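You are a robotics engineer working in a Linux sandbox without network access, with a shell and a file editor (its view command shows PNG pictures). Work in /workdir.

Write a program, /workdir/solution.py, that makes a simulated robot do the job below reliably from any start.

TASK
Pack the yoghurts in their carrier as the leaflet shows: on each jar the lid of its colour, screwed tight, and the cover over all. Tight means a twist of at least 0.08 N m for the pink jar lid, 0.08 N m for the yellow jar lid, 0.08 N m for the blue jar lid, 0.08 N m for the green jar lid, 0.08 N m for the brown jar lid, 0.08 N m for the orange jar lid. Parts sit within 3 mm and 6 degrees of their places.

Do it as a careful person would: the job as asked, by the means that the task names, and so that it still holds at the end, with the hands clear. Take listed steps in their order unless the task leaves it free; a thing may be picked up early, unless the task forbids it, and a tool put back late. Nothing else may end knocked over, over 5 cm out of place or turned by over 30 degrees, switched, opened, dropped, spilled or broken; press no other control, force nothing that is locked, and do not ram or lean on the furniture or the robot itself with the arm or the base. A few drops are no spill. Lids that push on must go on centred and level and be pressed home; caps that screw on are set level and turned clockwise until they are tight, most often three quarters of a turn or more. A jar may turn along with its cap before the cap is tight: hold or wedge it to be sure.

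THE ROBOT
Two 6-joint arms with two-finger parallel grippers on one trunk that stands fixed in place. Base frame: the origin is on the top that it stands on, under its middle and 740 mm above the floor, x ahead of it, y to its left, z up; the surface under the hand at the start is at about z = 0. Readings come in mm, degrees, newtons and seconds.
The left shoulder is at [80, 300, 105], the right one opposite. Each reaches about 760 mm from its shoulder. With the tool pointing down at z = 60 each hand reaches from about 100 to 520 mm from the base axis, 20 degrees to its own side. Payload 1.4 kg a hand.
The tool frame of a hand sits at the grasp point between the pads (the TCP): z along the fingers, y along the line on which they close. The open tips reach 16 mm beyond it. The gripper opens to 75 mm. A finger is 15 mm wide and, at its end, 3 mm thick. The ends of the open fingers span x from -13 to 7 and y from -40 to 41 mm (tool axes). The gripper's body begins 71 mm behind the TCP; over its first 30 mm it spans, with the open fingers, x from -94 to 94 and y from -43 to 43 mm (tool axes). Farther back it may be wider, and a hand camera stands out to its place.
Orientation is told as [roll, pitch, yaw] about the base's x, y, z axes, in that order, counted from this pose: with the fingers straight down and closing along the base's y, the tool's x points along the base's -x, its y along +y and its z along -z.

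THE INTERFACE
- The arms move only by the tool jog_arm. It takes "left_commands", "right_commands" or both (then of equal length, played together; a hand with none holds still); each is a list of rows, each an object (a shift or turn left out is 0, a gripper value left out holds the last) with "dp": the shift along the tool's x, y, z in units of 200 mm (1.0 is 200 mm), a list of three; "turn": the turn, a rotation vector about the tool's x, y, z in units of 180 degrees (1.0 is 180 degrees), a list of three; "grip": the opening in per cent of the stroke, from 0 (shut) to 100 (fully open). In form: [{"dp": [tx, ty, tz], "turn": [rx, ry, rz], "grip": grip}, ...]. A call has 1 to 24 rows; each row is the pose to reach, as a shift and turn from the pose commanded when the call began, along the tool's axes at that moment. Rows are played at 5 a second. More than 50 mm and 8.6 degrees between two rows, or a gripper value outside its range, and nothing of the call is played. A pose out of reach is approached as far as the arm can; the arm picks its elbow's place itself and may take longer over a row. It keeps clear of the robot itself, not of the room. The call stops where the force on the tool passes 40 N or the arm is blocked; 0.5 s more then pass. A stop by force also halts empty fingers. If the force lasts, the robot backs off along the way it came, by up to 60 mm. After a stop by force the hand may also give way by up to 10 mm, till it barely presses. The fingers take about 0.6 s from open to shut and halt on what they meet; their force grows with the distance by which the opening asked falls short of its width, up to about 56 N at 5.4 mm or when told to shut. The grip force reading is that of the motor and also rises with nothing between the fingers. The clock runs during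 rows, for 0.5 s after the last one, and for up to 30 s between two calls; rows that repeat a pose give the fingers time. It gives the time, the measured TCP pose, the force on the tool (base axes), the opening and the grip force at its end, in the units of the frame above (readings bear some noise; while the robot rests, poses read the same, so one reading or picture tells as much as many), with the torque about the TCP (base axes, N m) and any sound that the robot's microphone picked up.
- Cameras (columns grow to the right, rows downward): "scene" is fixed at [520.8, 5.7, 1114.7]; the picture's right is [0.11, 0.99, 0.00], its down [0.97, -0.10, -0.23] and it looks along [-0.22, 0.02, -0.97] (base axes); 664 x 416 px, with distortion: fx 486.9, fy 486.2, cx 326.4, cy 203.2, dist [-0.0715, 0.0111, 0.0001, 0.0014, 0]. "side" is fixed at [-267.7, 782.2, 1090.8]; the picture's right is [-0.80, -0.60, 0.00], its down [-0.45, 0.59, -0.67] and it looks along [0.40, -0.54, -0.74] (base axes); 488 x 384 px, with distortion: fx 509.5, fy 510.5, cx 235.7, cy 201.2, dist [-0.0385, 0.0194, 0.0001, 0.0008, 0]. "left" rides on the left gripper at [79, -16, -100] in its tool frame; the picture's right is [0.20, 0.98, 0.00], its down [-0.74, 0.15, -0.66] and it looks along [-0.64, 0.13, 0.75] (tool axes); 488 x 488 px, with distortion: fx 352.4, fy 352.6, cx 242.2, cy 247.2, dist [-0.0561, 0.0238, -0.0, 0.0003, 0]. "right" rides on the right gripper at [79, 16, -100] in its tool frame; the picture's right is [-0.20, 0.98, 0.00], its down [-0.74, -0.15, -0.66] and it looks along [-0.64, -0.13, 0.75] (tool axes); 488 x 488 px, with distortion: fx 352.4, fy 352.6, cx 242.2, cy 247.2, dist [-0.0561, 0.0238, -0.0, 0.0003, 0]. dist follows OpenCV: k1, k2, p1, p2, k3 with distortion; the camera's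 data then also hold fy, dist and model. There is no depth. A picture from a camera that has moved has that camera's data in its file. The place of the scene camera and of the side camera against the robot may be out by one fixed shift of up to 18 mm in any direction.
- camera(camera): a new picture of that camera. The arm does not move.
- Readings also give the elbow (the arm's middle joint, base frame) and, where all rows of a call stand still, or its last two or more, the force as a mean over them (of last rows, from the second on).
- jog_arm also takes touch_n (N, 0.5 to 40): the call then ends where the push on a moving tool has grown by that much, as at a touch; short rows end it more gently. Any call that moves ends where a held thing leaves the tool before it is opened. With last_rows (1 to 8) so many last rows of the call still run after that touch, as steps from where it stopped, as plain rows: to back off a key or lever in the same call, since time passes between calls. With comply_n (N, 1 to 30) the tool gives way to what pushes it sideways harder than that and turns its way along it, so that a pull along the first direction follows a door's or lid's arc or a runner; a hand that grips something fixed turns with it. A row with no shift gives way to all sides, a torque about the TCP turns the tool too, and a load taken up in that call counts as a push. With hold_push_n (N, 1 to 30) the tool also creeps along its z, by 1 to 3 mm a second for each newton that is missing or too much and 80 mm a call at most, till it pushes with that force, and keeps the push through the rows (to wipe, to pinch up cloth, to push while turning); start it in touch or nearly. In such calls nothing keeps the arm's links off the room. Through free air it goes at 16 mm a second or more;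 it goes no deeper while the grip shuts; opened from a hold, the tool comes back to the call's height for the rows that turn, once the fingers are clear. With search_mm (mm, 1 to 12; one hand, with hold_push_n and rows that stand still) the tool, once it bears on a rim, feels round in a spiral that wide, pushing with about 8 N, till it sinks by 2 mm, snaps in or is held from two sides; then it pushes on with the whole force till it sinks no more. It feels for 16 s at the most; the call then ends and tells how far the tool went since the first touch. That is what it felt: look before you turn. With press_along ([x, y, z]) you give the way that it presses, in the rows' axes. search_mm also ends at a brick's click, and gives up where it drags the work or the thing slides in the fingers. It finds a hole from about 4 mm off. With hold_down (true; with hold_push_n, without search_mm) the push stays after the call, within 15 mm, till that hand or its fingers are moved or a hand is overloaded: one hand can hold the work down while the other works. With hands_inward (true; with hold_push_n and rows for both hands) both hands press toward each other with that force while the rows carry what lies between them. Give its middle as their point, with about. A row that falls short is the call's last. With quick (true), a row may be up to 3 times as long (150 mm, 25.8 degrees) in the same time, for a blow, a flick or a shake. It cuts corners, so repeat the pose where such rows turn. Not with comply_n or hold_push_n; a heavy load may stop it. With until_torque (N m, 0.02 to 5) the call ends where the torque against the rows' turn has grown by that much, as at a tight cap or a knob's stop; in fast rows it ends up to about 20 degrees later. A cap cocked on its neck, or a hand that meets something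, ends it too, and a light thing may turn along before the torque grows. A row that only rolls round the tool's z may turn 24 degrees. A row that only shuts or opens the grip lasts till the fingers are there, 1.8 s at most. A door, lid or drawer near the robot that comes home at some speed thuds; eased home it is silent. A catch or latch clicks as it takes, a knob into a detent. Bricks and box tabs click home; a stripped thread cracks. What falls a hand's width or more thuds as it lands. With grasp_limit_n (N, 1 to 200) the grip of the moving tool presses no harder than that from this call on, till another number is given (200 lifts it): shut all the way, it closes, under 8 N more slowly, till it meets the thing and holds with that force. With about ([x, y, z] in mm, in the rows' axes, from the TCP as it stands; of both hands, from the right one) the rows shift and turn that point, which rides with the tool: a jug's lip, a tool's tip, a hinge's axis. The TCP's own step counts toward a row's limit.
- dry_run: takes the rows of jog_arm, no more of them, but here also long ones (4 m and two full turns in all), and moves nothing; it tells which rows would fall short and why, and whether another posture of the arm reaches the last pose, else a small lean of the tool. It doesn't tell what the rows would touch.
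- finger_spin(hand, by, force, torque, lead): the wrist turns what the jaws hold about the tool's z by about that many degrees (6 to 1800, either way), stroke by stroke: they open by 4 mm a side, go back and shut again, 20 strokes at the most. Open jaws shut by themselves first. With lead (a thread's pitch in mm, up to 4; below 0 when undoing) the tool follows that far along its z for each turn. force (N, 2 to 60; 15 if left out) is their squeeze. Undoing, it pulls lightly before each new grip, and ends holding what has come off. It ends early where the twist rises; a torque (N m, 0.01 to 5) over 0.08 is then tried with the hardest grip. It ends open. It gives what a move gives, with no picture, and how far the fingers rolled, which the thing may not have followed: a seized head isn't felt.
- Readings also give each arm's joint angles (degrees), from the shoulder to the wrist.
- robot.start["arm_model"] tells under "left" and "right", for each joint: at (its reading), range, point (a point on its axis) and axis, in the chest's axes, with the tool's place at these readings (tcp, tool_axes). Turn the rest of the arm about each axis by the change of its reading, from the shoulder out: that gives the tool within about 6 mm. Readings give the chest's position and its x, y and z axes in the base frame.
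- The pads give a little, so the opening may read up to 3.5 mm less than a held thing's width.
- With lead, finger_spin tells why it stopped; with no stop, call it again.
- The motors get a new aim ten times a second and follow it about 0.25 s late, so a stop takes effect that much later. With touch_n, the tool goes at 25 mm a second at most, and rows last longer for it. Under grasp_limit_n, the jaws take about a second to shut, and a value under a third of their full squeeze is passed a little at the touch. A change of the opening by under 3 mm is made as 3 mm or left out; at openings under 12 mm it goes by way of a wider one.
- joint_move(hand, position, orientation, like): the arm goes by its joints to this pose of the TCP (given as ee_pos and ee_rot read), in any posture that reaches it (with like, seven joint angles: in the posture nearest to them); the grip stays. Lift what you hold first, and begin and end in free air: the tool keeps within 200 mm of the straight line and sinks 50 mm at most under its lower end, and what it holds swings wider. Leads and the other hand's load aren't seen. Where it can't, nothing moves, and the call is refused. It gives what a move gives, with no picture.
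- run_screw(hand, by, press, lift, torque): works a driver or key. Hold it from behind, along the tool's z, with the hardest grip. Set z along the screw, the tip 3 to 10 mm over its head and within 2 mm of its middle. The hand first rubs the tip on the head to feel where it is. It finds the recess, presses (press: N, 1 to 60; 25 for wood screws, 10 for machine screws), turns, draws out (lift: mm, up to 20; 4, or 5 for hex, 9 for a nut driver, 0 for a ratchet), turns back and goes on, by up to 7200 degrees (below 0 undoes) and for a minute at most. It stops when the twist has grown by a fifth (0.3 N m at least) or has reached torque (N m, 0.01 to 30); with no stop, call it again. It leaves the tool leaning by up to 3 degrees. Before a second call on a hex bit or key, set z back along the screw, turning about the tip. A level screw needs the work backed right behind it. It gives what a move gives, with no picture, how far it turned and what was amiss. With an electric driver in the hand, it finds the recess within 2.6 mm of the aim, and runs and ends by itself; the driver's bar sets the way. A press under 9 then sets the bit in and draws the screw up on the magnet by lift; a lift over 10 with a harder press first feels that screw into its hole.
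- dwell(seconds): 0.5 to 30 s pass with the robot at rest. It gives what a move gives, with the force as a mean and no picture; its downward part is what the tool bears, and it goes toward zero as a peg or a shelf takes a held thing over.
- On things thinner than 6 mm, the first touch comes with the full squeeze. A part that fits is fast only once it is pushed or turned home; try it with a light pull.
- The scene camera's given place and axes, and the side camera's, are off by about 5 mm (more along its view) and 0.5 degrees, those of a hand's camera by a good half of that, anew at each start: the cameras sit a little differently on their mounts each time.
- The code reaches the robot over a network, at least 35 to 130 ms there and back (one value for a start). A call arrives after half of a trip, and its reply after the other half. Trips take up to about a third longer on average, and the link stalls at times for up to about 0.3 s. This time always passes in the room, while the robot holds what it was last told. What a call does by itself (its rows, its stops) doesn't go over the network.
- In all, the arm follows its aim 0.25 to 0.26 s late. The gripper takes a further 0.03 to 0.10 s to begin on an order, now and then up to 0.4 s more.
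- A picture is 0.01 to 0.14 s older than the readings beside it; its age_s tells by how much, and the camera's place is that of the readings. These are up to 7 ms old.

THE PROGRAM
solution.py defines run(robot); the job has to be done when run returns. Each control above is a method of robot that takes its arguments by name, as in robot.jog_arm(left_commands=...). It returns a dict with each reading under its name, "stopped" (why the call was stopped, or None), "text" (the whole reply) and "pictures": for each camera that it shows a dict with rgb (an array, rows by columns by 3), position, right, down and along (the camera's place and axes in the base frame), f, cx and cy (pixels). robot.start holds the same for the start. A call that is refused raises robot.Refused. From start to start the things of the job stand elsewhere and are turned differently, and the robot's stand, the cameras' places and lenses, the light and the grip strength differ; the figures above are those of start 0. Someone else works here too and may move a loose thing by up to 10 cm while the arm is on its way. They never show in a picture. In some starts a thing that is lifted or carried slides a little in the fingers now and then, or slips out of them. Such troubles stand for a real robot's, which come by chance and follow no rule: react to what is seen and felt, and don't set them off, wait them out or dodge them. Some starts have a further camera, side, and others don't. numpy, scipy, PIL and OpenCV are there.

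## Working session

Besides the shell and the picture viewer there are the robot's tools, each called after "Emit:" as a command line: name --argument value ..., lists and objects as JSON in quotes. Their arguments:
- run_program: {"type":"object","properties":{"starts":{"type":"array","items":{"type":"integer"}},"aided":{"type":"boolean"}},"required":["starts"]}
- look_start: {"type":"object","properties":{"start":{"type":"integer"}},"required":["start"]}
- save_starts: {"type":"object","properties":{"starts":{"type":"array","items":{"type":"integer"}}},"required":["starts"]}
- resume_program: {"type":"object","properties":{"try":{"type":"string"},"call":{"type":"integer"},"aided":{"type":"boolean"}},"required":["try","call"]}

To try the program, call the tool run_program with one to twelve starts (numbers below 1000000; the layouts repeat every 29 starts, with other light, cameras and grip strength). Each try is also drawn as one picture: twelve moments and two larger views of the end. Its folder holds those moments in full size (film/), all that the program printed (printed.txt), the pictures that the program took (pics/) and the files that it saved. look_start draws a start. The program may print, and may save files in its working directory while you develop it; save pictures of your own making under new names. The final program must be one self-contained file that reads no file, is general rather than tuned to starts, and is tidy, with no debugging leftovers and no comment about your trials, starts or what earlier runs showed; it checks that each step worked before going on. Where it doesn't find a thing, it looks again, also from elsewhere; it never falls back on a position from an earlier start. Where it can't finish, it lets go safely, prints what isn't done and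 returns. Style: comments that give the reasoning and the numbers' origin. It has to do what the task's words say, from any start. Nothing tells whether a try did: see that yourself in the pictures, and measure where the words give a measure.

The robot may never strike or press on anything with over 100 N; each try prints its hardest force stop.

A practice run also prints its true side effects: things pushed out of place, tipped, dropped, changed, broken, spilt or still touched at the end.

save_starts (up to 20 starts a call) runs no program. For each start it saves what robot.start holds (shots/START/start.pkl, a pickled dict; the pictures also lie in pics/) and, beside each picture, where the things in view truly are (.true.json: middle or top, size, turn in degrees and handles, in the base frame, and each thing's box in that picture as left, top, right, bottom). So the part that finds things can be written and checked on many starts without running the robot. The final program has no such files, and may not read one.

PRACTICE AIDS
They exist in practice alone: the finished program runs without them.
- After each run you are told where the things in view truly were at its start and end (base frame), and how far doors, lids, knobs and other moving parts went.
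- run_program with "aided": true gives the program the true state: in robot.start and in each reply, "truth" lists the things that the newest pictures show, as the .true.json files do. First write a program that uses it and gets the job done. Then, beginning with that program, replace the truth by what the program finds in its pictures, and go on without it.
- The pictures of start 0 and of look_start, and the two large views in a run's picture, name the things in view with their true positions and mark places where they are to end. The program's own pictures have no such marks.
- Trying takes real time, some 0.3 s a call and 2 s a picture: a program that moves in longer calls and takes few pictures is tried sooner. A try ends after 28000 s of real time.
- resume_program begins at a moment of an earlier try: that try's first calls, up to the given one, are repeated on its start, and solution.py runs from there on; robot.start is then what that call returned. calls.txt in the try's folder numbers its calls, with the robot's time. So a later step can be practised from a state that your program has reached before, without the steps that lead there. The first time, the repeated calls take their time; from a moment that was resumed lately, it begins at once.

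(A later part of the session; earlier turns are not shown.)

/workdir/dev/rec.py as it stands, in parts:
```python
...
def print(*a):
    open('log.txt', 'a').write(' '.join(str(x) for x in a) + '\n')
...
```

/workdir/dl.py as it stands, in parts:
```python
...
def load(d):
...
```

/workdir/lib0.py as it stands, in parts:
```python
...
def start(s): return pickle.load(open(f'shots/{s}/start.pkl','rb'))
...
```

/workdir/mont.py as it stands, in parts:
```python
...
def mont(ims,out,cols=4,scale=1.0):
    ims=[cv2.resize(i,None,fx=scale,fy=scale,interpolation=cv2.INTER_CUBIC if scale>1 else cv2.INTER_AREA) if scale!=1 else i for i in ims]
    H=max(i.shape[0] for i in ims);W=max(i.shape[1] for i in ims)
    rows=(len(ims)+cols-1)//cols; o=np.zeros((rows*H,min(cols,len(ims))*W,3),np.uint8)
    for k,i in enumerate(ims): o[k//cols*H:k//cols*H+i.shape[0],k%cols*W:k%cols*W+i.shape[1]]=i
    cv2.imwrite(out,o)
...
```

```bash
cd /workdir && cat src/45_carrier.py src/50_pots.py
```

```text
# ---------------------------------------------------------------- the carrier, and calibration on it
# Measured in pictures: a 224 x 152 top with six square pockets, on a base that is 6 mm wider all round.

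POCKET_HALF, POCKET_FLOOR, LEDGE = 26.1, -12., 8.
CARRIER_TOP = np.array([112., 76., 18.])
# The leaflet's "from above" picture: pink, yellow, blue in the far row, green, brown, orange in the near one.
POCKETS = {'pink': (-76, 40), 'yellow': (0, 40), 'blue': (76, 40),
           'green': (-76, -40), 'brown': (0, -40), 'orange': (76, -40)}
POCKET_RIMS = [np.concatenate(part) for part in
               zip(*(rectangle(POCKET_HALF, POCKET_HALF, CARRIER_TOP[2], 8, middle) for middle in POCKETS.values()))]
TOP_RIM = rectangle(*CARRIER_TOP, 12)
FOOT_RIM = rectangle(*CARRIER_HALF[:2], -CARRIER_HALF[2], 12)
CARRIER_Z = 2 * BOARD_HALF[2] + CARRIER_HALF[2]


def facing(at, view, points, normals):
    """The cosine between each normal and the way to the camera."""
    return (unit(carry(inv(at), view.at[None, :3, 3]) - points) * normals).sum(-1)


def carrier_outline(at, view):
    points, normals = POCKET_RIMS
    edges = [Edges(points, np.cross(normals, UP), normals, view.lightness, .035)]
    points, normals = TOP_RIM
    edges.append(Edges(points, np.cross(normals, UP), -normals, view.lightness, .035))
    return edges


def carrier_guesses(view, count):
    """Poses at which the picture, flattened onto the level of the carrier's top, looks most like that top."""
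    cell, half = 5., 28
    x, y = np.meshgrid(np.arange(40, 760, cell), np.arange(-520, 520, cell), indexing='ij')
    pixels = view.project(np.stack([x, y, np.full_like(x, CARRIER_Z + CARRIER_TOP[2])], -1))
    free = (sample(view.free, pixels) > .5).astype(np.float32)
    flat = sample(cv2.GaussianBlur(view.lightness, (0, 0), 2), pixels) * free
    grid = np.stack(np.meshgrid(*[np.arange(-half, half + 1) * cell] * 2, indexing='ij'), -1)
    guesses = []
    for yaw in np.arange(-160, 20, 6):
        u, v = np.moveaxis(abs(grid @ rot(2, yaw)[:2, :2]), -1, 0)
        inside = ((u < 112) & (v < 76)).astype(np.float32)
        white = inside * ~((abs(wrap(u, 76)) < 25) & (abs(v - 40) < 25))
        area, bright, total, on_white, squares = (
            cv2.filter2D(image, -1, kernel, borderType=cv2.BORDER_CONSTANT) for image, kernel in
            ((free, inside), (free, white), (flat, inside), (flat, white), (flat * flat, inside)))
        area = np.maximum(area, 1)
        spread = np.maximum(squares - total ** 2 / area, 0) + .005 * area
        match = (on_white - total * bright / area) / np.sqrt(spread * np.maximum(bright - bright ** 2 / area, 1))
        match *= np.sqrt(area / inside.sum())
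        peaks = np.argwhere((match == cv2.dilate(match, np.ones((9, 9)))) & (match > .25))
        guesses += [(match[i, j], x[i, j], y[i, j], yaw) for i, j in peaks]
    chosen = []
    for guess in sorted(guesses, reverse=True):
        if len(chosen) < count and all(np.hypot(guess[1] - c[1], guess[2] - c[2]) > 20 or
                                       abs(wrap(guess[3] - c[3], 180)) > 8 for c in chosen):
            chosen.append(guess)
    return [shift(x, y, CARRIER_Z) @ turn(2, yaw) for _, x, y, yaw in chosen]


def see_carrier(view, expected=None, prisms=(), search=True):
    """The carrier's pose as this view shows it, or None."""
    def fit(guess, reaches):
        at, support = snap(guess, [view], carrier_outline, reaches, prisms=prisms)
        on_steps, seen = support[0]
        plausible = tilt(at) < 12 and abs(at[2, 3] - CARRIER_Z) < 45 and on_steps > max(45, .7 * seen)
        return (3 * on_steps - 2 * seen, at) if plausible else (0, None)

    if expected is not None:
        at = fit(expected, (5, 3, 1.5, 1, 1))[1]
        if at is not None or not search:
            return at
    fits = [fit(guess, (16, 12, 8, 5, 3, 1.5, 1)) for guess in carrier_guesses(view, 8)]
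    return max(fits, key=lambda f: f[0], default=(0, None))[1]


def white_of(sightings):
    """The log of the colour of the carrier's white top in these views."""
    strip = np.array([(x, 0, CARRIER_TOP[2]) for x in range(-100, 101, 10)])
    colours = np.concatenate([sample(view.rgb, pixels)[sample(view.free, pixels) > .9]
                              for view, at in sightings for pixels in [view.pixels(carry(at, strip))]]) + 4.
    return np.median(np.log(colours / colours[:, 1:2]), 0)


def errors_of(arm, z):
    """An arm's joint offsets, camera mount and base for 15 numbers given in standard deviations.

    The spreads were measured: most of the error lies in the wrist, and whatever the offsets are, the tool's place
    reads about right in the posture in which the arm starts."""
    offsets = z[:6] * (.7, .6, .7, 3, 1.5, 2.2)
    mount = z[6:12] * (2.5, 2.5, 2.5, .3, .3, .3)
    moved = forward(arm.told_base, arm.first_q + offsets) - forward(arm.told_base, arm.first_q)
    return offsets, mount, arm.told_base - moved[:3, 3] + (-2.5, -1.5, 0) + 2 * z[12:]


def calibrate(arms, sightings):
    """Finds each arm's errors from views of the carrier, and gives the carrier's last pose.

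    A sighting is a view with the carrier's pose in its camera's frame. All must put the carrier at one place, or at
    two if it was moved in between."""
    noise = np.array([.5, .5, .5, .15, .15, .15])
    seen = np.array([at for _, at in sightings])
    rough = np.array([view.at for view, _ in sightings]) @ seen
    halves = np.round((heading(rough) - heading(rough[-1])) / 180)      # the carrier looks the same both ways round
    seen, rough = seen @ turn(2, 180 * halves), rough @ turn(2, 180 * halves)
    q_read = np.array([view.q_read for view, _ in sightings])
    owner = np.array([arms.index(view.arm) for view, _ in sightings])

    def solve(first_after):
        def places(z):
            return np.array([shift(*rough[k, :2, 3], CARRIER_Z) @ turn(2, heading(rough[k])) @
                             twist(part * [30, 30, .6, .4, .4, 5]) for k, part in ((0, z[30:36]), (-1, z[36:]))])

        def residuals(z):
            miss = inv(places(z))[(np.arange(len(seen)) >= first_after).astype(int)]
            for k, arm in enumerate(arms):
                offsets, mount, base = errors_of(arm, z[15 * k:15 * k + 15])
                own = owner == k
                miss[own] = (miss[own] @ forward(base, q_read[own] + offsets) @ twist(mount) @
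                             told_eye(arm.side) @ seen[own])
            turns = Rotation.from_matrix(miss[:, :3, :3]).as_rotvec(degrees=True)
            return np.r_[(np.c_[miss[:, :3, 3], turns] / noise).ravel(), z]

        rough_fit = least_squares(residuals, np.zeros(42), loss='soft_l1', f_scale=3, max_nfev=15)
        fit = least_squares(residuals, rough_fit.x, loss='cauchy', f_scale=3, max_nfev=15)
        return fit.cost + (15 if first_after else 0), fit.x, places(fit.x)[1]

    best = solve(0)
    if best[0] > 15 + 5 * len(seen):            # noise alone costs about 3 a view
        best = min([best] + [solve(k) for k in range(1, len(seen))], key=lambda fit: fit[0])
    for k, arm in enumerate(arms):
        arm.offsets, arm.mount, arm.base = errors_of(arm, best[1][15 * k:15 * k + 15])
        if k in owner:
            arm.white = white_of([sighting for sighting in sightings if sighting[0].arm is arm])
    return best[2]


# ---------------------------------------------------------------- seeing lids and jars
# A lid is seen by its colour. The glass of a jar hardly shows, so a jar is seen by its label band. Both are a loop
# round their z axis, the lid's closed by two faces.

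BAND_Z = 5.                                     # the band's middle lies this far above the jar's


class Loop:
    def __init__(self, half, corner, half_height, closed):
        self.half_height = half_height
        flat, arc = 2 * (half - corner), np.pi / 2 * corner
        quarter, gone = combinations(range(4), (np.arange(14) + .5) / 14 * (flat + arc))
        self.normals = rot(2, 90 * quarter + np.degrees(np.maximum(gone - flat, 0) / corner))[..., 0]
        sides = rot(2, 90 * quarter)
        self.ring = flat / 2 * sides[..., 0] + (np.minimum(gone, flat) - flat / 2)[:, None] * sides[..., 1]
        self.ring += corner * self.normals
        # The skin: points, and their normals made as long as the area that each stands for. The rows miss the text.
        area = (flat + arc) / 7 * half_height / 2
        skin = [(self.ring[k % 2::2] + z * half_height * UP, area * self.normals[k % 2::2])
                for k, z in enumerate((-.8, -.4, .4, .8))]
        for end in (UP, -UP) if closed else ():
            skin.append((half * sunflower(50) + half_height * end, np.tile(np.pi * half ** 2 / 50 * end, (50, 1))))
        self.points, self.areas = (np.concatenate(part) for part in zip(*skin))

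    def overlap(self, poses, view, colour):
        """For each pose the area (mm2) that would show in the view, and how much of that has the colour."""
        way = unit(carry(inv(poses), view.at[None, :3, 3]) - self.points)
        pixels = view.project(carry(poses, self.points))
        shown = np.maximum((way * self.areas).sum(-1), 0) * sample(view.free, pixels)
        return shown.sum(-1), (shown * sample(view.colour(colour), pixels)).sum(-1)

    def rim(self, end, at, view, least):
        """The part of the upper (end 1) or lower rim where the side faces the camera."""
        ring = self.ring + end * self.half_height * UP
        keep = facing(at, view, ring, self.normals) > least
        return ring[keep], np.cross(self.normals[keep], UP), np.tile(-end * UP, (keep.sum(), 1))

    def flanks(self, at, view):
        """The two lines at which the side turns away from the camera."""
        side = facing(at, view, self.ring, self.normals)
        k = np.flatnonzero((side > 0) != (np.roll(side, 1) > 0))
        k = np.repeat(k - (abs(side[k - 1]) < abs(side[k])), 4)
        heights = np.resize([-.75, -.45, .45, .75], len(k)) * self.half_height
        return self.ring[k] + np.outer(heights, UP), np.tile(UP, (len(k), 1)), -self.normals[k]


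def sunflower(count):
    """Points spread evenly over the unit disc."""
    k = np.arange(count) + .5
    return rot(2, 137.5 * k)[..., 0] * np.sqrt(k / count)[:, None]


LID, BAND = Loop(24.25, 24.25, 7.9, True), Loop(25.3, 9.5, 10.55, False)      # as fitted to pictures
LOOPS = {'lid': LID, 'jar': BAND}


def loop_outline(kind, colour):
    def band(at, view):
        return [Edges(*part, view.colour(colour), .06, sharp=True)
                for part in (BAND.rim(1, at, view, .2), BAND.rim(-1, at, view, .2), BAND.flanks(at, view))]

    def lid(at, view):
        """The ribbed side mirrors what is round it, so it is the flat face that counts most."""
        end = np.sign(facing(at, view, np.zeros(3), UP))[0]
        face = LID.ring + end * LID.half_height * UP, np.cross(LID.normals, UP), -LID.normals
        return [Edges(*part, view.colour(colour), .06, weight, sharp=True)
                for part, weight in ((face, 1), (LID.rim(-end, at, view, .1), .5), (LID.flanks(at, view), .5))]

    return lid if kind == 'lid' else band


def colour_round(places, view, colour):
    """The area (mm2) of this colour that shows within 42 mm of each place, and the share of that disc in sight."""
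    way = unit(places - view.at[:3, 3])
    across = unit(np.cross(way, view.at[:3, 0]))
    disc = 42 * sunflower(160)
    pixels = view.project(places[:, None] + disc[:, :1] * across[:, None] + disc[:, 1:2] * np.cross(way, across)[:, None])
    free = sample(view.free, pixels)
    return np.pi * 42 ** 2 * (free * sample(view.colour(colour), pixels)).mean(1), free.mean(1)


def patches(view, colour):
    """The rays through the middles of the patches of a colour that are large enough for a lid or a band."""
    mask = cv2.morphologyEx((view.colour(colour) * view.free > .5).astype(np.uint8), cv2.MORPH_OPEN, np.ones((3, 3)))
    _, _, stats, middles = cv2.connectedComponentsWithStats(mask)
    if len(middles) < 2:
        return np.zeros((0, 3))
    distance = norm(view.on_level(middles[1:], 30) - view.at[:3, 3])
    large = (stats[1:, cv2.CC_STAT_AREA] * (distance / view.focal[0]) ** 2 > 130) & (distance < 650)
    return unit(view.rays(middles[1:]))[large]


def sharpness(view, places):
    return np.minimum(1, 300 / norm(places - view.at[:3, 3])) ** 2


def colour_places(views, colour, room, known):
    """Yields places on the table where the views show this colour, the most agreed on first.

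    Patches in line with a place that was yielded, or with one of the known things (which may grow), are spent."""
    rays = [(view.at[:3, 3], ray) for view in views for ray in patches(view, colour) if ray[2] < -.2]
    eyes, rays = np.reshape(rays, (-1, 2, 3)).transpose(1, 0, 2)
    patch, z = combinations(np.arange(len(rays)), np.arange(8, 81, 12))
    places = eyes[patch] + rays[patch] * ((z - eyes[patch, 2]) / rays[patch, 2])[:, None]
    votes = np.where(room.on_table(places), 0, -np.inf)
    for view in views if len(places) else ():
        area, share = colour_round(places, view, colour)
        votes += sharpness(view, places) * (np.minimum(area / 400, 1) - .3 * share)
    for _ in range(5):
        for thing in known():
            votes[(norm(np.cross(thing.at[:3, 3] - eyes, rays)) < 38)[patch]] = -np.inf
        if votes.max(initial=0) <= .1:
            return
        place = places[np.argmax(votes)]
        yield place
        votes[(norm(np.cross(place - eyes, rays)) < 28)[patch]] = -np.inf


def agreement(kind, colour, at, views):
    """How well a loop at this pose and the colour near it cover each other, from 0 to 1, and the area (mm2) that
    this rests on."""
    both = either = 0
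    for view in views:
        shown, coloured = LOOPS[kind].overlap(at, view, colour)
        weight = sharpness(view, at[:3, 3])
        both += 2 * weight * coloured
        either += weight * (shown + colour_round(at[None, :3, 3], view, colour)[0][0])
    return both / max(either, 1), either / 2


def search_loop(kind, colour, place, views):
    """The loop's pose near a place, by breeding poses: those that cover most colour and least else live on."""
    random = np.random.default_rng(0)

    def jiggled(poses, mm, degrees):
        turns = Rotation.from_rotvec(random.normal(0, degrees, (len(poses), 3)), degrees=True).as_matrix()
        return poses @ pose(turns, random.normal(0, mm, (len(poses), 3)))

    poses = np.r_[jiggled(np.tile(pose(p=place), (150, 1, 1)), 7, 10) @ turn(2, random.uniform(0, 90, 150)),
                  jiggled(np.tile(pose(p=place), (450 if kind == 'jar' else 50, 1, 1)), 7, 90)]
    for size in 1, .8, .6, .5, .4, .3, .2, .15:
        gain = 0
        for view in views:
            shown, coloured = LOOPS[kind].overlap(poses, view, colour)
            nearer = norm(place - view.at[:3, 3]) / norm(poses[:, :3, 3] - view.at[:3, 3])
            gain += sharpness(view, place) * nearer ** 2 * (coloured - .5 * shown)
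        best = poses[np.argsort(-gain)[:int(6 + 24 * size)]]
        poses = np.r_[best, jiggled(np.resize(best, (180, 4, 4)), 5 * size, 14 * size)]
    return best[0]


def best_views(views, place, colour, count=6):
    """The views that show a place best, the very best last."""
    worth = []
    for view in views:
        area, share = colour_round(place[None], view, colour)
        worth.append(share[0] ** 2 * (1 if area[0] > 200 else .3) * (300 / norm(place - view.at[:3, 3])) ** 2)
    return [views[k] for k in np.argsort(worth)[-count:] if worth[k] > .03]


YOGHURT_TINTS = {'pink': (.18, .06), 'yellow': (.05, -.27), 'blue': (.04, .15),
                 'green': (-.04, -.23), 'brown': (.2, -.18), 'orange': (.17, -.25)}


def mouth_up(colour, band, views):
    """How much more the pictures look as if the jar's mouth lay along the band's +z than along its -z.

    On one side of the band there is yoghurt. On the other there is the neck, whose glass makes things greener."""
    body = np.array(combinations((-18, -6, 6, 18), (-18, -6, 6, 18), (-20, -26, -32, -36))).T
    neck = 12 * sunflower(20) + 28 * UP
    evidence = 0
    for view, end in itertools.product(views, (1, -1)):
        pixels = view.project(carry(band, np.r_[body, neck] * end))
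        counts = sample(view.free, pixels) * (1 - sample(view.colour(colour), pixels))
        tints = sample(view.tint, pixels)
        unlike = np.minimum(norm(tints - YOGHURT_TINTS[colour]), .2)
        unlike[len(body):] = np.clip(tints[len(body):].sum(1) / 2, -.15, .05)
        evidence -= end * np.average(unlike, weights=counts + 1e-6) * sharpness(view, band[:3, 3])
    return evidence / len(views)


def fit_lid(colour, guess, views, prisms=()):
    """An outline alone leaves a lid's tilt open, so the fit starts from several and the best supported one wins."""
    place = pose(p=guess[:3, 3])
    starts = [place, guess] + [place @ turn(2, way) @ turn(0, 22) for way in range(0, 360, 60)]
    fits = [snap(at, views, loop_outline('lid', colour), (4, 3, 2, 1, 1), prisms=prisms) for at in starts]
    at, support = max(fits, key=lambda fit: 2 * fit[1][:, 0].sum() - fit[1][:, 1].sum())
    return (at if at[2, 2] > 0 else at @ turn(0, 180)), support


def fit_jar(colour, band, views, prisms=(), mouth=None):
    """The jar's pose from a guess at its band's. The mouth's way may be known; a jar on end has it upward."""
    band, support = snap(band, views, loop_outline('jar', colour), (4, 3, 2, 1, 1), prisms=prisms)
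    if mouth is not None and abs(band[:3, 2] @ mouth) > .85:
        right_way = band[:3, 2] @ mouth
    else:
        right_way = band[2, 2] if abs(band[2, 2]) > .4 else mouth_up(colour, band, views)
    return band @ turn(0, 0 if right_way > 0 else 180) @ shift(z=-BAND_Z), support


def loop_pose(thing, at):
    return at @ shift(z=BAND_Z) if thing.kind == 'jar' else at


def merit(thing, at, support, views):
    """From 0 to 1; true fits reach 0.4 to 0.9, and a lid's shape on a jar or a jar's on a lid mostly under 0.3."""
    cover, area = agreement(thing.kind, thing.colour, loop_pose(thing, at), views)
    on_steps, seen = support.sum(0)
    return cover * on_steps / (seen + 15) * area / (area + 150) * (-5 < at[2, 3] < 140)


def find_pot(thing, place, views):
    """The merit and the pose of a lid or jar near a place."""
    chosen = best_views(views, place, thing.colour)
    guess = search_loop(thing.kind, thing.colour, place, chosen) if chosen else None
    if guess is None or agreement(thing.kind, thing.colour, guess, chosen)[0] < .45:
        return 0, None
    chosen = best_views(views, guess[:3, 3], thing.colour)
    at, support = (fit_lid if thing.kind == 'lid' else fit_jar)(thing.colour, guess, chosen)
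    return merit(thing, at, support, chosen), at
```

```bash
cd /workdir && cat src/55_table.py src/70_look.py dev/rec.py dev/collect.py dl.py t9.py
```

```text
# ---------------------------------------------------------------- seeing the board, the leaflets, the wall and the cover

class Mosaic:
    """A level grid over the table, on which all views are laid over each other."""

    def __init__(self, z, cell):
        self.corner, self.cell = np.array([60., -600.]), cell
        x, y = np.meshgrid(np.arange(60, 720, cell), np.arange(-600, 600, cell), indexing='ij')
        self.points = np.stack([x, y, np.full_like(x, z)], -1)

    def layers(self, views, image):
        """For each view its image on the grid, NaN where it shows nothing."""
        layers = []
        for view in views:
            pixels = view.project(self.points)
            shows = (sample(view.free, pixels) > .9) & (norm(self.points - view.at[:3, 3]) < 560)
            layers.append(np.where(shows, sample(image(view), pixels), np.nan))
        return np.array(layers, np.float32)

    def read(self, values, points):
        return sample(values, (points[..., 1::-1] - self.corner[::-1]) / self.cell)


def quantile(layers, share):
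    """The quantile of the layers that show each cell."""
    count = np.isfinite(layers).sum(0)
    return np.take_along_axis(np.sort(layers, 0), (np.maximum(count - 1, 0) * share + .5).astype(int)[None], 0)[0]


def see_board(views):
    """Cork and table have one colour, but the board's rim is a line on which all views agree."""
    mosaic = Mosaic(2 * BOARD_HALF[2], 2.5)
    layers = mosaic.layers(views, lambda view: view.lightness)
    slopes = [np.nan_to_num(np.minimum(abs(quantile(np.gradient(layers, axis=k), .5)), .15)) for k in (1, 2)]
    offsets, fits = np.arange(-130, 131.), []
    for yaw in np.arange(-10, 10.1, .5):
        frame, score, middle = shift(370, 0, BOARD_HALF[2]) @ turn(2, yaw), 0, np.zeros(3)
        for k in 0, 1:
            points = np.zeros((2, len(offsets), 100, 3))
            points[..., k] = (offsets + [[-BOARD_HALF[k]], [BOARD_HALF[k]]])[..., None]
            points[..., 1 - k] = np.linspace(-.9, .9, 100) * BOARD_HALF[1 - k]
            lines = np.sqrt(mosaic.read(slopes[k], carry(frame, points)).mean(2)).sum(0)        # both rims must show
            score, middle[k] = score + lines.max(), offsets[lines.argmax()]
        fits.append((score, frame @ shift(*middle)))
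    return max(fits, key=lambda fit: fit[0])[1]


def see_fixtures(views, board):
    """The feet of the two leaflets and of the wall: lines beyond the board at which the wood ends."""
    mosaic = Mosaic(0, 2.5)
    blueness = np.clip(quantile(mosaic.layers(views, lambda view: view.blueness), .3), -.35, -.1)

    def foot(start, outward, half, most_yaw):
        gone, yaw = combinations(np.arange(0, 170, 2), np.arange(-most_yaw, most_yaw + .1))
        frames = pose(rot(2, yaw), start + gone[:, None] * outward)
        line = np.outer(np.linspace(-half, half, 60), np.cross(UP, outward))
        steps = sum(np.sign(d) * mosaic.read(blueness, carry(frames, line + d * outward)) for d in (-15, -4, 4, 15))
        return frames[np.argmax(np.nan_to_num(steps).mean(1))]

    x, y = board[:2, 3]
    ahead, right = np.array([1., 0, 0]), np.array([0., -1, 0])
    return ([foot(np.array([x + BOARD_HALF[0], y + side, 0]), ahead, 190, 6) for side in (-220, 220)],
            foot(np.array([x, y - BOARD_HALF[1], 0]), right, 200, 3))


# The cover is a clear blue box, 68 mm high, with a white bar on top. Its pose lies in the middle of the whole.
COVER_BODY = Prism(shift(z=-10), (116, 80, 34))
COVER_BAR = Prism(shift(z=34), (30, 8, 10))


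def box_silhouette(box, at, view, spacing):
    """Points on the edges of a box that bound it in the view, their directions, and the way to its middle."""
    camera, parts = carry(inv(at @ box.at), view.at[None, :3, 3])[0], []
    for axis, first, second in itertools.product(range(3), (-1, 1), (-1, 1)):
        i, j = (axis + 1) % 3, (axis + 2) % 3
        if (first * camera[i] > box.half[i]) != (second * camera[j] > box.half[j]):
            points = np.zeros((max(int(2 * box.half[axis] / spacing), 2), 3))
            points[:, axis] = np.linspace(3 - box.half[axis], box.half[axis] - 3, len(points))
            points[:, i], points[:, j] = first * box.half[i], second * box.half[j]
            parts.append((carry(box.at, points), np.tile(np.eye(3)[axis], (len(points), 1)), -unit(points)))
    return map(np.concatenate, zip(*parts))


def cover_outline(at, view):
    creamy = view.cached('creamy', lambda: view.lightness - 2 * view.blueness)
    return [Edges(*box_silhouette(COVER_BODY, at, view, 7), view.blueness, .03),
            Edges(*box_silhouette(COVER_BAR, at, view, 4), creamy, .06, .7)]


def level_prior(degrees):
    return lambda poses: np.degrees(poses[:, :2, 2]) / degrees


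def fit_cover(guess, views, reaches=(10, 7, 4, 2.5, 1.5), prisms=()):
    """The cover's pose, or None if too little of its outline is there."""
    at, support = snap(guess, views, cover_outline, reaches, level_prior(1.5), prisms)
    on_steps, seen = support.sum(0)
    return at if on_steps > max(25, .5 * seen) else None


def see_cover(views, carrier):
    """At the level of its top the cover is bluish in every view, and what lies round it is not."""
    mosaic = Mosaic(78, 5.)
    blue = (np.clip(quantile(mosaic.layers(views, lambda view: view.blueness), .25), -.3, 0) + .15) / .15
    blue[Prism(carrier, CARRIER_HALF + (0, 0, 60)).distance(mosaic.points) < 0] = -.5
    blue = np.nan_to_num(blue)
    grid = np.stack(np.meshgrid(*[np.arange(-34, 35) * mosaic.cell] * 2, indexing='ij'), -1)
    guesses = []
    for yaw in range(-180, 0, 4):
        outside = (abs(grid @ rot(2, yaw)[:2, :2]) - COVER_HALF[:2]).max(-1)
        match = cv2.filter2D(blue, -1, np.select([outside < -25, outside < 0, outside < 20], [.4, 1, -1.], 0),
                             borderType=cv2.BORDER_CONSTANT)
        middle = mosaic.points.reshape(-1, 3)[match.argmax()]
        guesses.append((match.max(), shift(*middle[:2], 2 * BOARD_HALF[2] + COVER_HALF[2]) @ turn(2, yaw)))
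    guess = max(guesses, key=lambda pair: pair[0])[1]
    shown = [sample(view.free, view.project(carry(guess, TOP_RIM[0]))).mean() * sharpness(view, guess[:3, 3])
             for view in views]
    return fit_cover(guess, [views[k] for k in np.argsort(shown)[-5:]])


# ---------------------------------------------------------------- moving about and looking

PARKED = np.array([0., -55., 118., 75., 0., 0.])                # folded back over the arm's own base


class Observer:
    """Moves the arms through free air and keeps the room up to date with what their cameras see."""

    def __init__(self, robot):
        self.link, self.room = Link(robot), Room()
        self.arms = self.room.arms = [Arm(self.link, 'left'), Arm(self.link, 'right')]
        self.carrier, self.cover = Thing('carrier'), Thing('cover')
        self.jars = {colour: Thing('jar', colour) for colour in POCKETS}
        self.lids = {colour: Thing('lid', colour) for colour in POCKETS}
        self.room.things = [self.carrier, self.cover, *self.jars.values(), *self.lids.values()]
        self.lens = {}                          # for each arm a view that stands for any taken with open fingers
        self.sightings = []

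    def shoot(self, arm):
        return View(arm, self.link.call('camera', camera=arm.name)['pictures'][arm.name])

    def travel(self, arm, q, opening=None, load=None, ignore=()):
        """Takes an arm to these joint angles, after the other one has made way."""
        for other in self.arms:
            if other is not arm:
                self.park(other)
        self.move(arm, q, opening, load, ignore)

    def move(self, arm, q, opening=None, load=None, ignore=()):
        widest = arm.width if opening is None else max(arm.width, opening)
        path = route(self.room, arm, q, widest, load, ignore)
        if path is None:
            raise Trouble(f'the {arm.name} arm has no free way')
        arm.follow(path[1:], 40. if load is None else 30., opening=opening)
        arm.find_aim()

    def park(self, arm):
        if abs(arm.q - PARKED).max() > 6:
            self.move(arm, PARKED)

    def viewpoints(self, arm, targets, distances):
        """Joint angles from which the arm can safely look at one of the targets, with a cost for each."""
        q = arm.solve(np.concatenate([sweet_poses(arm, target, distances) for target in targets]))
        q = q[arm.slack(q) > 1]
        gap = self.room.clearance(arm, q, FULL_OPENING)
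        return q[gap > 14], (crowding(gap, AMPLE) + .3 * crowding(arm.slack(q), 8))[gap > 14]

    def in_sight(self, arm, q, points, ignore=()):
        """For each row of joint angles and each point: whether it would show, and the way from it to the camera."""
        lens = self.lens[arm]
        tool, shoulder, elbow = skeleton(arm.base, q)[:3]
        camera = tool @ lens.eye
        roomy = lens.cached('roomy', lambda: cv2.erode(lens.free, np.ones((21, 21))))
        shows = sample(roomy, lens.pixels(carry(inv(camera), points))) > .5
        way = camera[:, None, :3, 3] - points
        row, point = np.nonzero(shows)
        steps = np.minimum([20, 40, 65, 95, 130, 170, 220, 280], norm(way[row, point])[:, None])
        probes = points[point, None] + unit(way[row, point])[:, None] * steps[..., None]
        offset, upper = probes - shoulder[row, None], unit(elbow - shoulder)[row, None]
        along = np.clip((offset * upper).sum(-1, keepdims=True), 0, UPPER_ARM)
        balls = np.concatenate([probes, np.zeros(probes.shape[:-1] + (1,))], -1)
        clear = gaps(balls, self.room.obstacles(arm, ignore) + arm.pedestal()) > 6
        shows[row, point] = (clear & (norm(offset - along * upper) > 55)).all(1)
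        return shows, way

    def look_from(self, arm, q, cost):
        """A view from the cheapest of these joint angles that the arm can get to."""
        for k in np.argsort(cost)[:4]:
            try:
                self.travel(arm, q[k], FULL_OPENING)
            except Trouble as trouble:
                print(trouble)
                continue
            return self.shoot(arm)
        return None

    def wake(self):
        """The hands start just over the things, so they first rise."""
        for arm in self.arms:
            self.lens[arm] = self.shoot(arm)
            arm.follow([arm.q + [0, -14, 0, 0, 0, 0]], opening=FULL_OPENING)
            arm.find_aim()

    def note_carrier(self, view, search=True):
        at = see_carrier(view, self.carrier.at, search=search) if view else None
        if at is not None:
            self.sightings.append((view, inv(view.at) @ at))
            self.carrier.at = at
        return at is not None

    def recalibrate(self, views=()):
        self.carrier.at = calibrate(self.arms, self.sightings)
        for view in (*self.lens.values(), *views):
            view.update()

    def find_carrier(self, arm):
        for x, y in (360, 30), (470, 60), (340, -130), (340, 190), (240, 20), (480, -150), (480, 220):
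            q, cost = self.viewpoints(arm, [(x, y, 48)], (320, 380))
            slant = angle_between(arm.forward(q)[:, :3, 3] - (x, y, 48), UP)
            if self.note_carrier(self.look_from(arm, q, cost + (slant / 25) ** 2 + (norm(q - arm.q) / 150) ** 2)):
                return True
        return False

    def calibrate_on_carrier(self):
        """Views of the carrier with the wrist turned every way tell the joints' offsets from the camera's."""
        views = []
        for arm in self.arms:
            if self.carrier.at is None and not self.find_carrier(arm):
                continue
            for lean, roll, distance, slant in ((0, 0, 300, 36), (0, 85, 230, 24), (35, 30, 220, 45),
                                                (0, 0, 220, 60), (-35, -30, 220, 45), (0, -85, 230, 24)):
                top = carry(self.carrier.at, CARRIER_TOP * UP[None])
                q, cost = self.viewpoints(arm, top, (200, 230, 260, 300, 360))
                way = (arm.forward(q) @ told_eye(arm.side))[:, :3, 3] - top
                cost += (((q[:, 4] - lean) / 14) ** 2 + ((q[:, 5] - roll) / 30) ** 2 +
                         ((norm(way) - distance) / 60) ** 2 + ((angle_between(way, UP) - slant) / 20) ** 2)
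                views.append(self.look_from(arm, q, cost))
                if not self.note_carrier(views[-1]):
                    self.find_carrier(arm)
        if len(self.sightings) < 4:
            raise Trouble('the carrier was not found')
        views = [view for view in views if view]
        self.recalibrate(views)
        return views

    def sweep(self, cells, looks=1.6, earlier=()):
        """Takes a few views in which each of the cells shows about so many times, and yields them one by one."""
        def worth(arm, q):
            shows, way = self.in_sight(arm, q, cells)
            return shows * np.minimum(1, 340 / norm(way)) ** 2 * np.clip((68 - angle_between(way, UP)) / 20, 0, 1)

        need = np.full(len(cells), looks)
        for view in earlier:
            need -= .5 * worth(view.arm, (view.q_read + view.arm.offsets)[None])[0]
        random, pool = np.random.default_rng(len(self.sightings) + int(self.link.readings['time'])), []
        for arm in self.arms:
            own = cells[norm((cells - arm.base)[:, :2]) < 620]
            if len(own):
                targets = own[random.permutation(len(own))[:40]]
                q, cost = self.viewpoints(arm, targets, (220, 290, 350, 410))
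                picked = random.permutation(len(q))[:900]
                pool += zip([arm] * len(picked), q[picked], 1 / (1 + .3 * cost[picked]), worth(arm, q[picked]))
        chosen = []
        while pool and len(chosen) < 20:
            need = np.maximum(need, 0)
            gains = [share * (np.minimum(seen, need) * need).sum() for _, _, share, seen in pool]
            if max(gains) < min(2.5, .1 * len(cells)):
                break
            chosen.append(pool.pop(int(np.argmax(gains))))
            need -= chosen[-1][3]
        for arm in sorted(self.arms, key=lambda a: -abs(a.q - PARKED).max()):
            todo = [q for owner, q, _, _ in chosen if owner is arm]
            while todo:
                q = todo.pop(int(np.argmin([norm(q - arm.q) for q in todo])))
                view = self.look_from(arm, q[None], [0])
                if view:
                    yield view

    def table_cells(self):
        x, y = combinations(np.arange(90, 601, 42.5), np.arange(-460, 461, 40))
        return np.c_[x, y, np.full(len(x), 25.)]


# ---- practice hooks
import builtins, pickle, time, traceback, os
np.set_printoptions(precision=2, suppress=True, linewidth=220)
_REC = []
def print(*a):
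    open('log.txt', 'a').write(' '.join(str(x) for x in a) + '\n')
_call = Link.call
def _rec_call(self, control, **kw):
    t0 = time.time()
    try: reply = _call(self, control, **kw)
    except Trouble as e:
        _REC.append(dict(control=control, kw=kw, refused=str(e))); raise
    d = {k: v for k, v in reply.items() if k not in ('pictures', 'arm_model')}
    pics = {c: dict(p, rgb=cv2.imencode('.png', p['rgb'])[1]) for c, p in (reply.get('pictures') or {}).items()}
    arms = getattr(self, 'arms', [])
    _REC.append(dict(control=control, kw=kw, reply=d, pics=pics, real=time.time() - t0, tag=getattr(self, 'tag', ''),
                     cal={a.name: np.r_[a.offsets, a.mount, a.base] for a in arms}, aim={a.name: a.aim for a in arms}))
    for t in reply.get('truth') or []: self.truth[t['name']] = t
    return reply
Link.call = _rec_call
_init = Link.__init__
def _rec_init(self, robot):
    _init(self, robot); self.truth = {t['name']: t for t in robot.start.get('truth') or []}; self.arms = []
    _REC.append(dict(control='start', kw={}, reply={k: v for k, v in robot.start.items() if k not in ('pictures', 'arm_model')},
                     pics={c: dict(p, rgb=cv2.imencode('.png', p['rgb'])[1]) for c, p in (robot.start.get('pictures') or {}).items()}))
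Link.__init__ = _rec_init
_ainit = Arm.__init__
def _rec_ainit(self, link, name):
    _ainit(self, link, name); link.arms.append(self)
Arm.__init__ = _rec_ainit
def _dump(): pickle.dump(_REC, open('rec.pkl', 'wb'))


def run(robot):
    try: collect(robot)
    except Exception: print(traceback.format_exc())
    _dump()
def collect(robot):
    t0 = time.time()
    o = Observer(robot); link, room = o.link, o.room
    o.wake(); link.tag = 'carrier'
    views = o.calibrate_on_carrier(); link.tag = 'survey'
    print('cal', [np.r_[a.offsets, a.mount] for a in o.arms], o.carrier.at[:3, 3], time.process_time())
    for v in o.sweep(o.table_cells(), earlier=views):
        o.note_carrier(v, False); print(v.arm.name, v.q_read, time.process_time())
    o.recalibrate(); print('cal', [np.r_[a.offsets, a.mount] for a in o.arms], o.carrier.at[:3, 3], len(o.sightings))
    room.board = shift(372, 26, 6)
    rng = np.random.default_rng(int(abs(link.readings['left_ee_pos'][2] * 10)))
    room.things = []
    for name, t in link.truth.items():
        if 'board' in name or 'leaflet' in name: continue
        th = Thing('cover' if 'cover' in name else 'carrier' if 'carrier' in name else 'lid' if 'lid' in name else 'jar'); th.at = pose(rot(2, t['yaw']), t['centre']); th.t = t
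        room.things.append(th)
        if t['tilt'] > 5 and th.kind == 'jar': th.prisms = lambda t=t: [Prism(shift(*t['centre']), (45, 45, 48), 45)]
    room.leaflet_x = 575
    for a in sorted(o.arms, key=lambda a: -abs(a.q - PARKED).max()):
        for th in room.things:
            p = th.at[:3, 3]
            if (p[1] > 0) != (a.side > 0) or th.kind == 'carrier': continue
            if th.kind == 'lid' and rng.random() < (.4 if th.t['tilt'] > 5 else .8): continue
            for k in range(2 if th.t['tilt'] > 30 and th.kind == 'jar' else 1):
                q, cost = o.viewpoints(a, [p], (230, 280) if th.kind == 'cover' else (170, 200, 240))
                shows, way = o.in_sight(a, q, p[None], ignore=[th]); link.tag = th.t['name']
                wish = rot(2, rng.uniform(-180, 180)) @ rot(1, 35) @ UP
                o.look_from(a, q, cost + 10 * ~shows[:, 0] + (angle_between(way[:, 0], wish) / 30) ** 2 + (norm(way[:, 0]) / 150) ** 2 + (norm(q - a.q) / 150) ** 2)
    print('real', time.time() - t0, 'cpu', time.process_time())
"""offline loader"""
import glob,pickle,sys,time,os
for _f in sorted(glob.glob('/workdir/src/*.py')): exec(compile(open(_f).read(),_f,'exec'))
from mont import mont
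np.set_printoptions(precision=2,suppress=True,linewidth=220)
class FakeLink:
    def __init__(s,r): s.readings=dict(r)
class Run: pass
def load(d):
    rec=pickle.load(open(d+'/rec.pkl','rb')); link=FakeLink(rec[0]['reply']); arms={h:Arm(link,h) for h in('left','right')}
    o=Run(); o.arms=arms; o.views=[]; o.rec=rec; o.truth={}; o.dir=d; o.link=link
    for k,e in enumerate(rec):
        if 'reply' not in e: continue
        link.readings.update(e['reply'])
        for t in e['reply'].get('truth') or []: o.truth[t['name']]=t
        for c,p in e['pics'].items():
            if c in arms and k:
                v=View(arms[c],dict(p,rgb=cv2.imdecode(p['rgb'],1))); v.tag=e.get('tag',''); v.k=k; v.truth=dict(o.truth); v.cal=e['cal'][c]
                v.q_ee=inverse(arms[c].told_base,arms[c].read_pose()); o.views.append(v)
    return o
def bgr(v): return np.ascontiguousarray(v.rgb[...,::-1])
def dots(im,uv,c=(0,0,255),s=1,r=1):
    for p in np.reshape(uv,(-1,2)):
        if np.isfinite(p).all() and abs(p).max()<5000: cv2.circle(im,tuple(int(x) for x in np.round(((p+.5)*s-.5)*16)),int(16*r),c,-1,cv2.LINE_AA,4)
    return im
def big(im,s): return cv2.resize(im,None,fx=s,fy=s,interpolation=cv2.INTER_CUBIC)
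def calibrated(d):
    """run with offline calibration; r.G takes true places into the calibrated frame"""
    r=load(d); f=d+'/cal.pkl'
    if not os.path.exists(f):
        S=[];K=[];last=None
        for v in r.views:
            if v.tag in('carrier','survey'):
                at=see_carrier(v,last,search=v.tag=='carrier')
                if at is not None: S.append((v,inv(v.at)@at)); K.append(v.k); last=at
        C=calibrate(list(r.arms.values()),S)
        pickle.dump(({h:(a.offsets,a.mount,a.base,a.white) for h,a in r.arms.items()},C,[(k,s[1]) for k,s in zip(K,S)]),open(f,'wb'))
    cal,r.C,sg=pickle.load(open(f,'rb'))
    for h,a in r.arms.items(): a.offsets,a.mount,a.base,a.white=cal[h]
    for v in r.views: v.update()
    byk={v.k:v for v in r.views}; r.sightings=[(byk[k],m) for k,m in sg]
    t=r.truth['yoghurt carrier']; Ct=pose(rot(2,t['yaw']),[*t['centre'][:2],30]); y=t['yaw']+wrap(heading(r.C)-t['yaw'],180)
    r.G=pose(rot(2,y),[*r.C[:2,3],30])@inv(Ct); return r
def tpose(r,t): return r.G@pose(rot(2,t['yaw']),t['centre'])
RUNS=sorted(glob.glob('/workdir/runs/01[12]_start*'))
from dl import *
for d in RUNS[int(sys.argv[1]):int(sys.argv[2])]:
    r=calibrated(d); vs=[v for v in r.views if v.tag in('carrier','survey')]; room=Room(); T=vs[-1].truth
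    t0=time.time(); room.board=see_board(vs); room.leaflets,room.wall=see_fixtures(vs,room.board); cv=see_cover(vs,r.C)
    def err(at,n,per=90): return f"{(at[:3,3]-tpose(r,T[n])[:3,3]).round().astype(int)} {wrap(heading(at)-T[n]['yaw'],per):.1f}"
    out=f"{d[-2:]} board {err(room.board,'jar board')} leaf {[(int(f[0,3]-T[n]['centre'][0]+96),int(heading(f)),T[n]['yaw']) for f,n in zip(room.leaflets,('carton leaflet','yoghurt leaflet'))]} wall {room.wall[1,3]:.0f} {heading(room.wall):.0f} cover {err(cv,'carrier cover',180) if cv is not None else None} {time.time()-t0:.0f}s"
    for c in POCKETS:
        things=[Thing('lid',c),Thing('jar',c)]; left=[]
        for p in colour_places(vs,c,room,lambda:[t for t in things if t.at is not None]):
            fits=[]
            for th in things:
                if th.at is None and not any(f[0]>.6 for f in fits): fits.append((*find_pot(th,p,vs),th))
            w,at,th=max(fits,key=lambda f:f[0],default=(0,None,None))
            if w>.35: th.at=at
            else: left.append((p.round().tolist(),round(float(w),2)))
        for th,n in zip(things,('jar lid','yoghurt jar')):
            t=T[f'{c} {n}']
            if th.at is None: out+=f"\n   {th.name} missed {t['centre']}"
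            elif norm(th.at[:3,3]-tpose(r,t)[:3,3])>8 or abs(tilt(th.at)-t['tilt'])>7: out+=f"\n   {th.name} err {(th.at[:3,3]-tpose(r,t)[:3,3]).round()} {tilt(th.at):.0f}/{t['tilt']}"
        if left: out+=f'\n   {c} left {left}'
    print(out,f'{time.time()-t0:.0f}s')
```

View /workdir/start0/pics/000_scene.png

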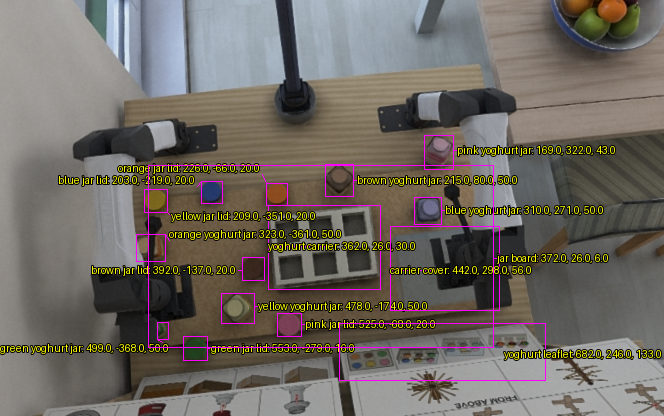

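```bash
cd /workdir && ls runs exp shots | head -80; ls runs/012_start13; cat shots/13/*scene*.true.json | head -60; cat mont.py
```

```text
exp:
base.py
cal0.py
e1.py
e2.py
e3.py
e4.py
e5.py
vis0.py

runs:
003_start0
004_start0
004_start16
005_start16
006_start16
007_start16
008_start16
009_start1
010_start1
011_start15
011_start19
011_start23
012_start11
012_start13
012_start14
012_start17
012_start22
012_start25
012_start27
012_start9

shots:
0
1
10
11
12
13
14
15
16
17
18
19
2
20
21
22
23
24
25
26
27
28
29
3
30
31
32
33
34
35
36
37
38
39
4
5
6
7
8
9
cal.pkl
calls.txt
film
film.png
log.txt
pics
printed.txt
rec.pkl
solution.py
import sys,cv2,numpy as np,glob
def mont(ims,out,cols=4,scale=1.0):
    ims=[cv2.resize(i,None,fx=scale,fy=scale,interpolation=cv2.INTER_CUBIC if scale>1 else cv2.INTER_AREA) if scale!=1 else i for i in ims]
    H=max(i.shape[0] for i in ims);W=max(i.shape[1] for i in ims)
    rows=(len(ims)+cols-1)//cols; o=np.zeros((rows*H,min(cols,len(ims))*W,3),np.uint8)
    for k,i in enumerate(ims): o[k//cols*H:k//cols*H+i.shape[0],k%cols*W:k%cols*W+i.shape[1]]=i
    cv2.imwrite(out,o)
if __name__=='__main__':
    cols=int(sys.argv[1]);sc=float(sys.argv[2]);ims=[]
    for f in sys.argv[3:]:
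        i=cv2.imread(f); cv2.putText(i,f.split('/')[-1][:-4],(3,i.shape[0]-5),0,0.6,(0,255,255),1); ims.append(i)
    mont(ims,'v/a.png',cols,sc)cat: 'shots/13/*scene*.true.json': No such file or directory
```

```bash
cd /workdir && ls shots/13 shots/13/pics | head -20; python3 - <<'E'
import pickle,cv2,numpy as np
from mont import mont
ims=[]
for s in (1,4,9,11,13,17,22,25,33):
    d=pickle.load(open(f'shots/{s}/start.pkl','rb')); p=d['pictures']['scene']; print(s,np.round(p['position']),np.round(p['along'],2),round(p['f']),p['rgb'].shape,list(d['pictures']))
    ims.append(p['rgb'][...,::-1].copy())
mont(ims,'v/a.png',3,.9)
E
```

```text
shots/13:
pics
start.pkl

shots/13/pics:
000_left.json
000_left.png
000_left.true.json
000_right.json
000_right.png
000_right.true.json
000_scene.json
000_scene.png
000_scene.true.json
000_side.json
000_side.png
000_side.true.json
1 [  52.   51. 1146.] [ 0.2  -0.04 -0.98] 464 (416, 664, 3) ['scene', 'right', 'left', 'side']
4 [-152.  154. 1390.] [ 0.31 -0.11 -0.94] 532 (416, 664, 3) ['scene', 'right', 'left', 'side']
9 [  38.  279. 1088.] [ 0.27 -0.22 -0.94] 428 (416, 664, 3) ['scene', 'right', 'left', 'side']
11 [  42. -149. 1136.] [ 0.26  0.14 -0.96] 394 (416, 664, 3) ['scene', 'right', 'left', 'side']
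13 [ 131.  381. 1086.] [ 0.14 -0.27 -0.95] 358 (416, 664, 3) ['scene', 'right', 'left', 'side']
17 [ 122. -104. 1147.] [ 0.17  0.15 -0.97] 376 (416, 664, 3) ['scene', 'right', 'left', 'side']
22 [-104. -367. 1422.] [ 0.29  0.22 -0.93] 481 (416, 664, 3) ['scene', 'right', 'left', 'side']
25 [ -42.  187. 1097.] [ 0.31 -0.09 -0.95] 508 (416, 664, 3) ['scene', 'right', 'left', 'side']
33 [ 433.   52. 1122.] [-0.12 -0.03 -0.99] 389 (416, 664, 3) ['scene', 'right', 'left', 'side']
```

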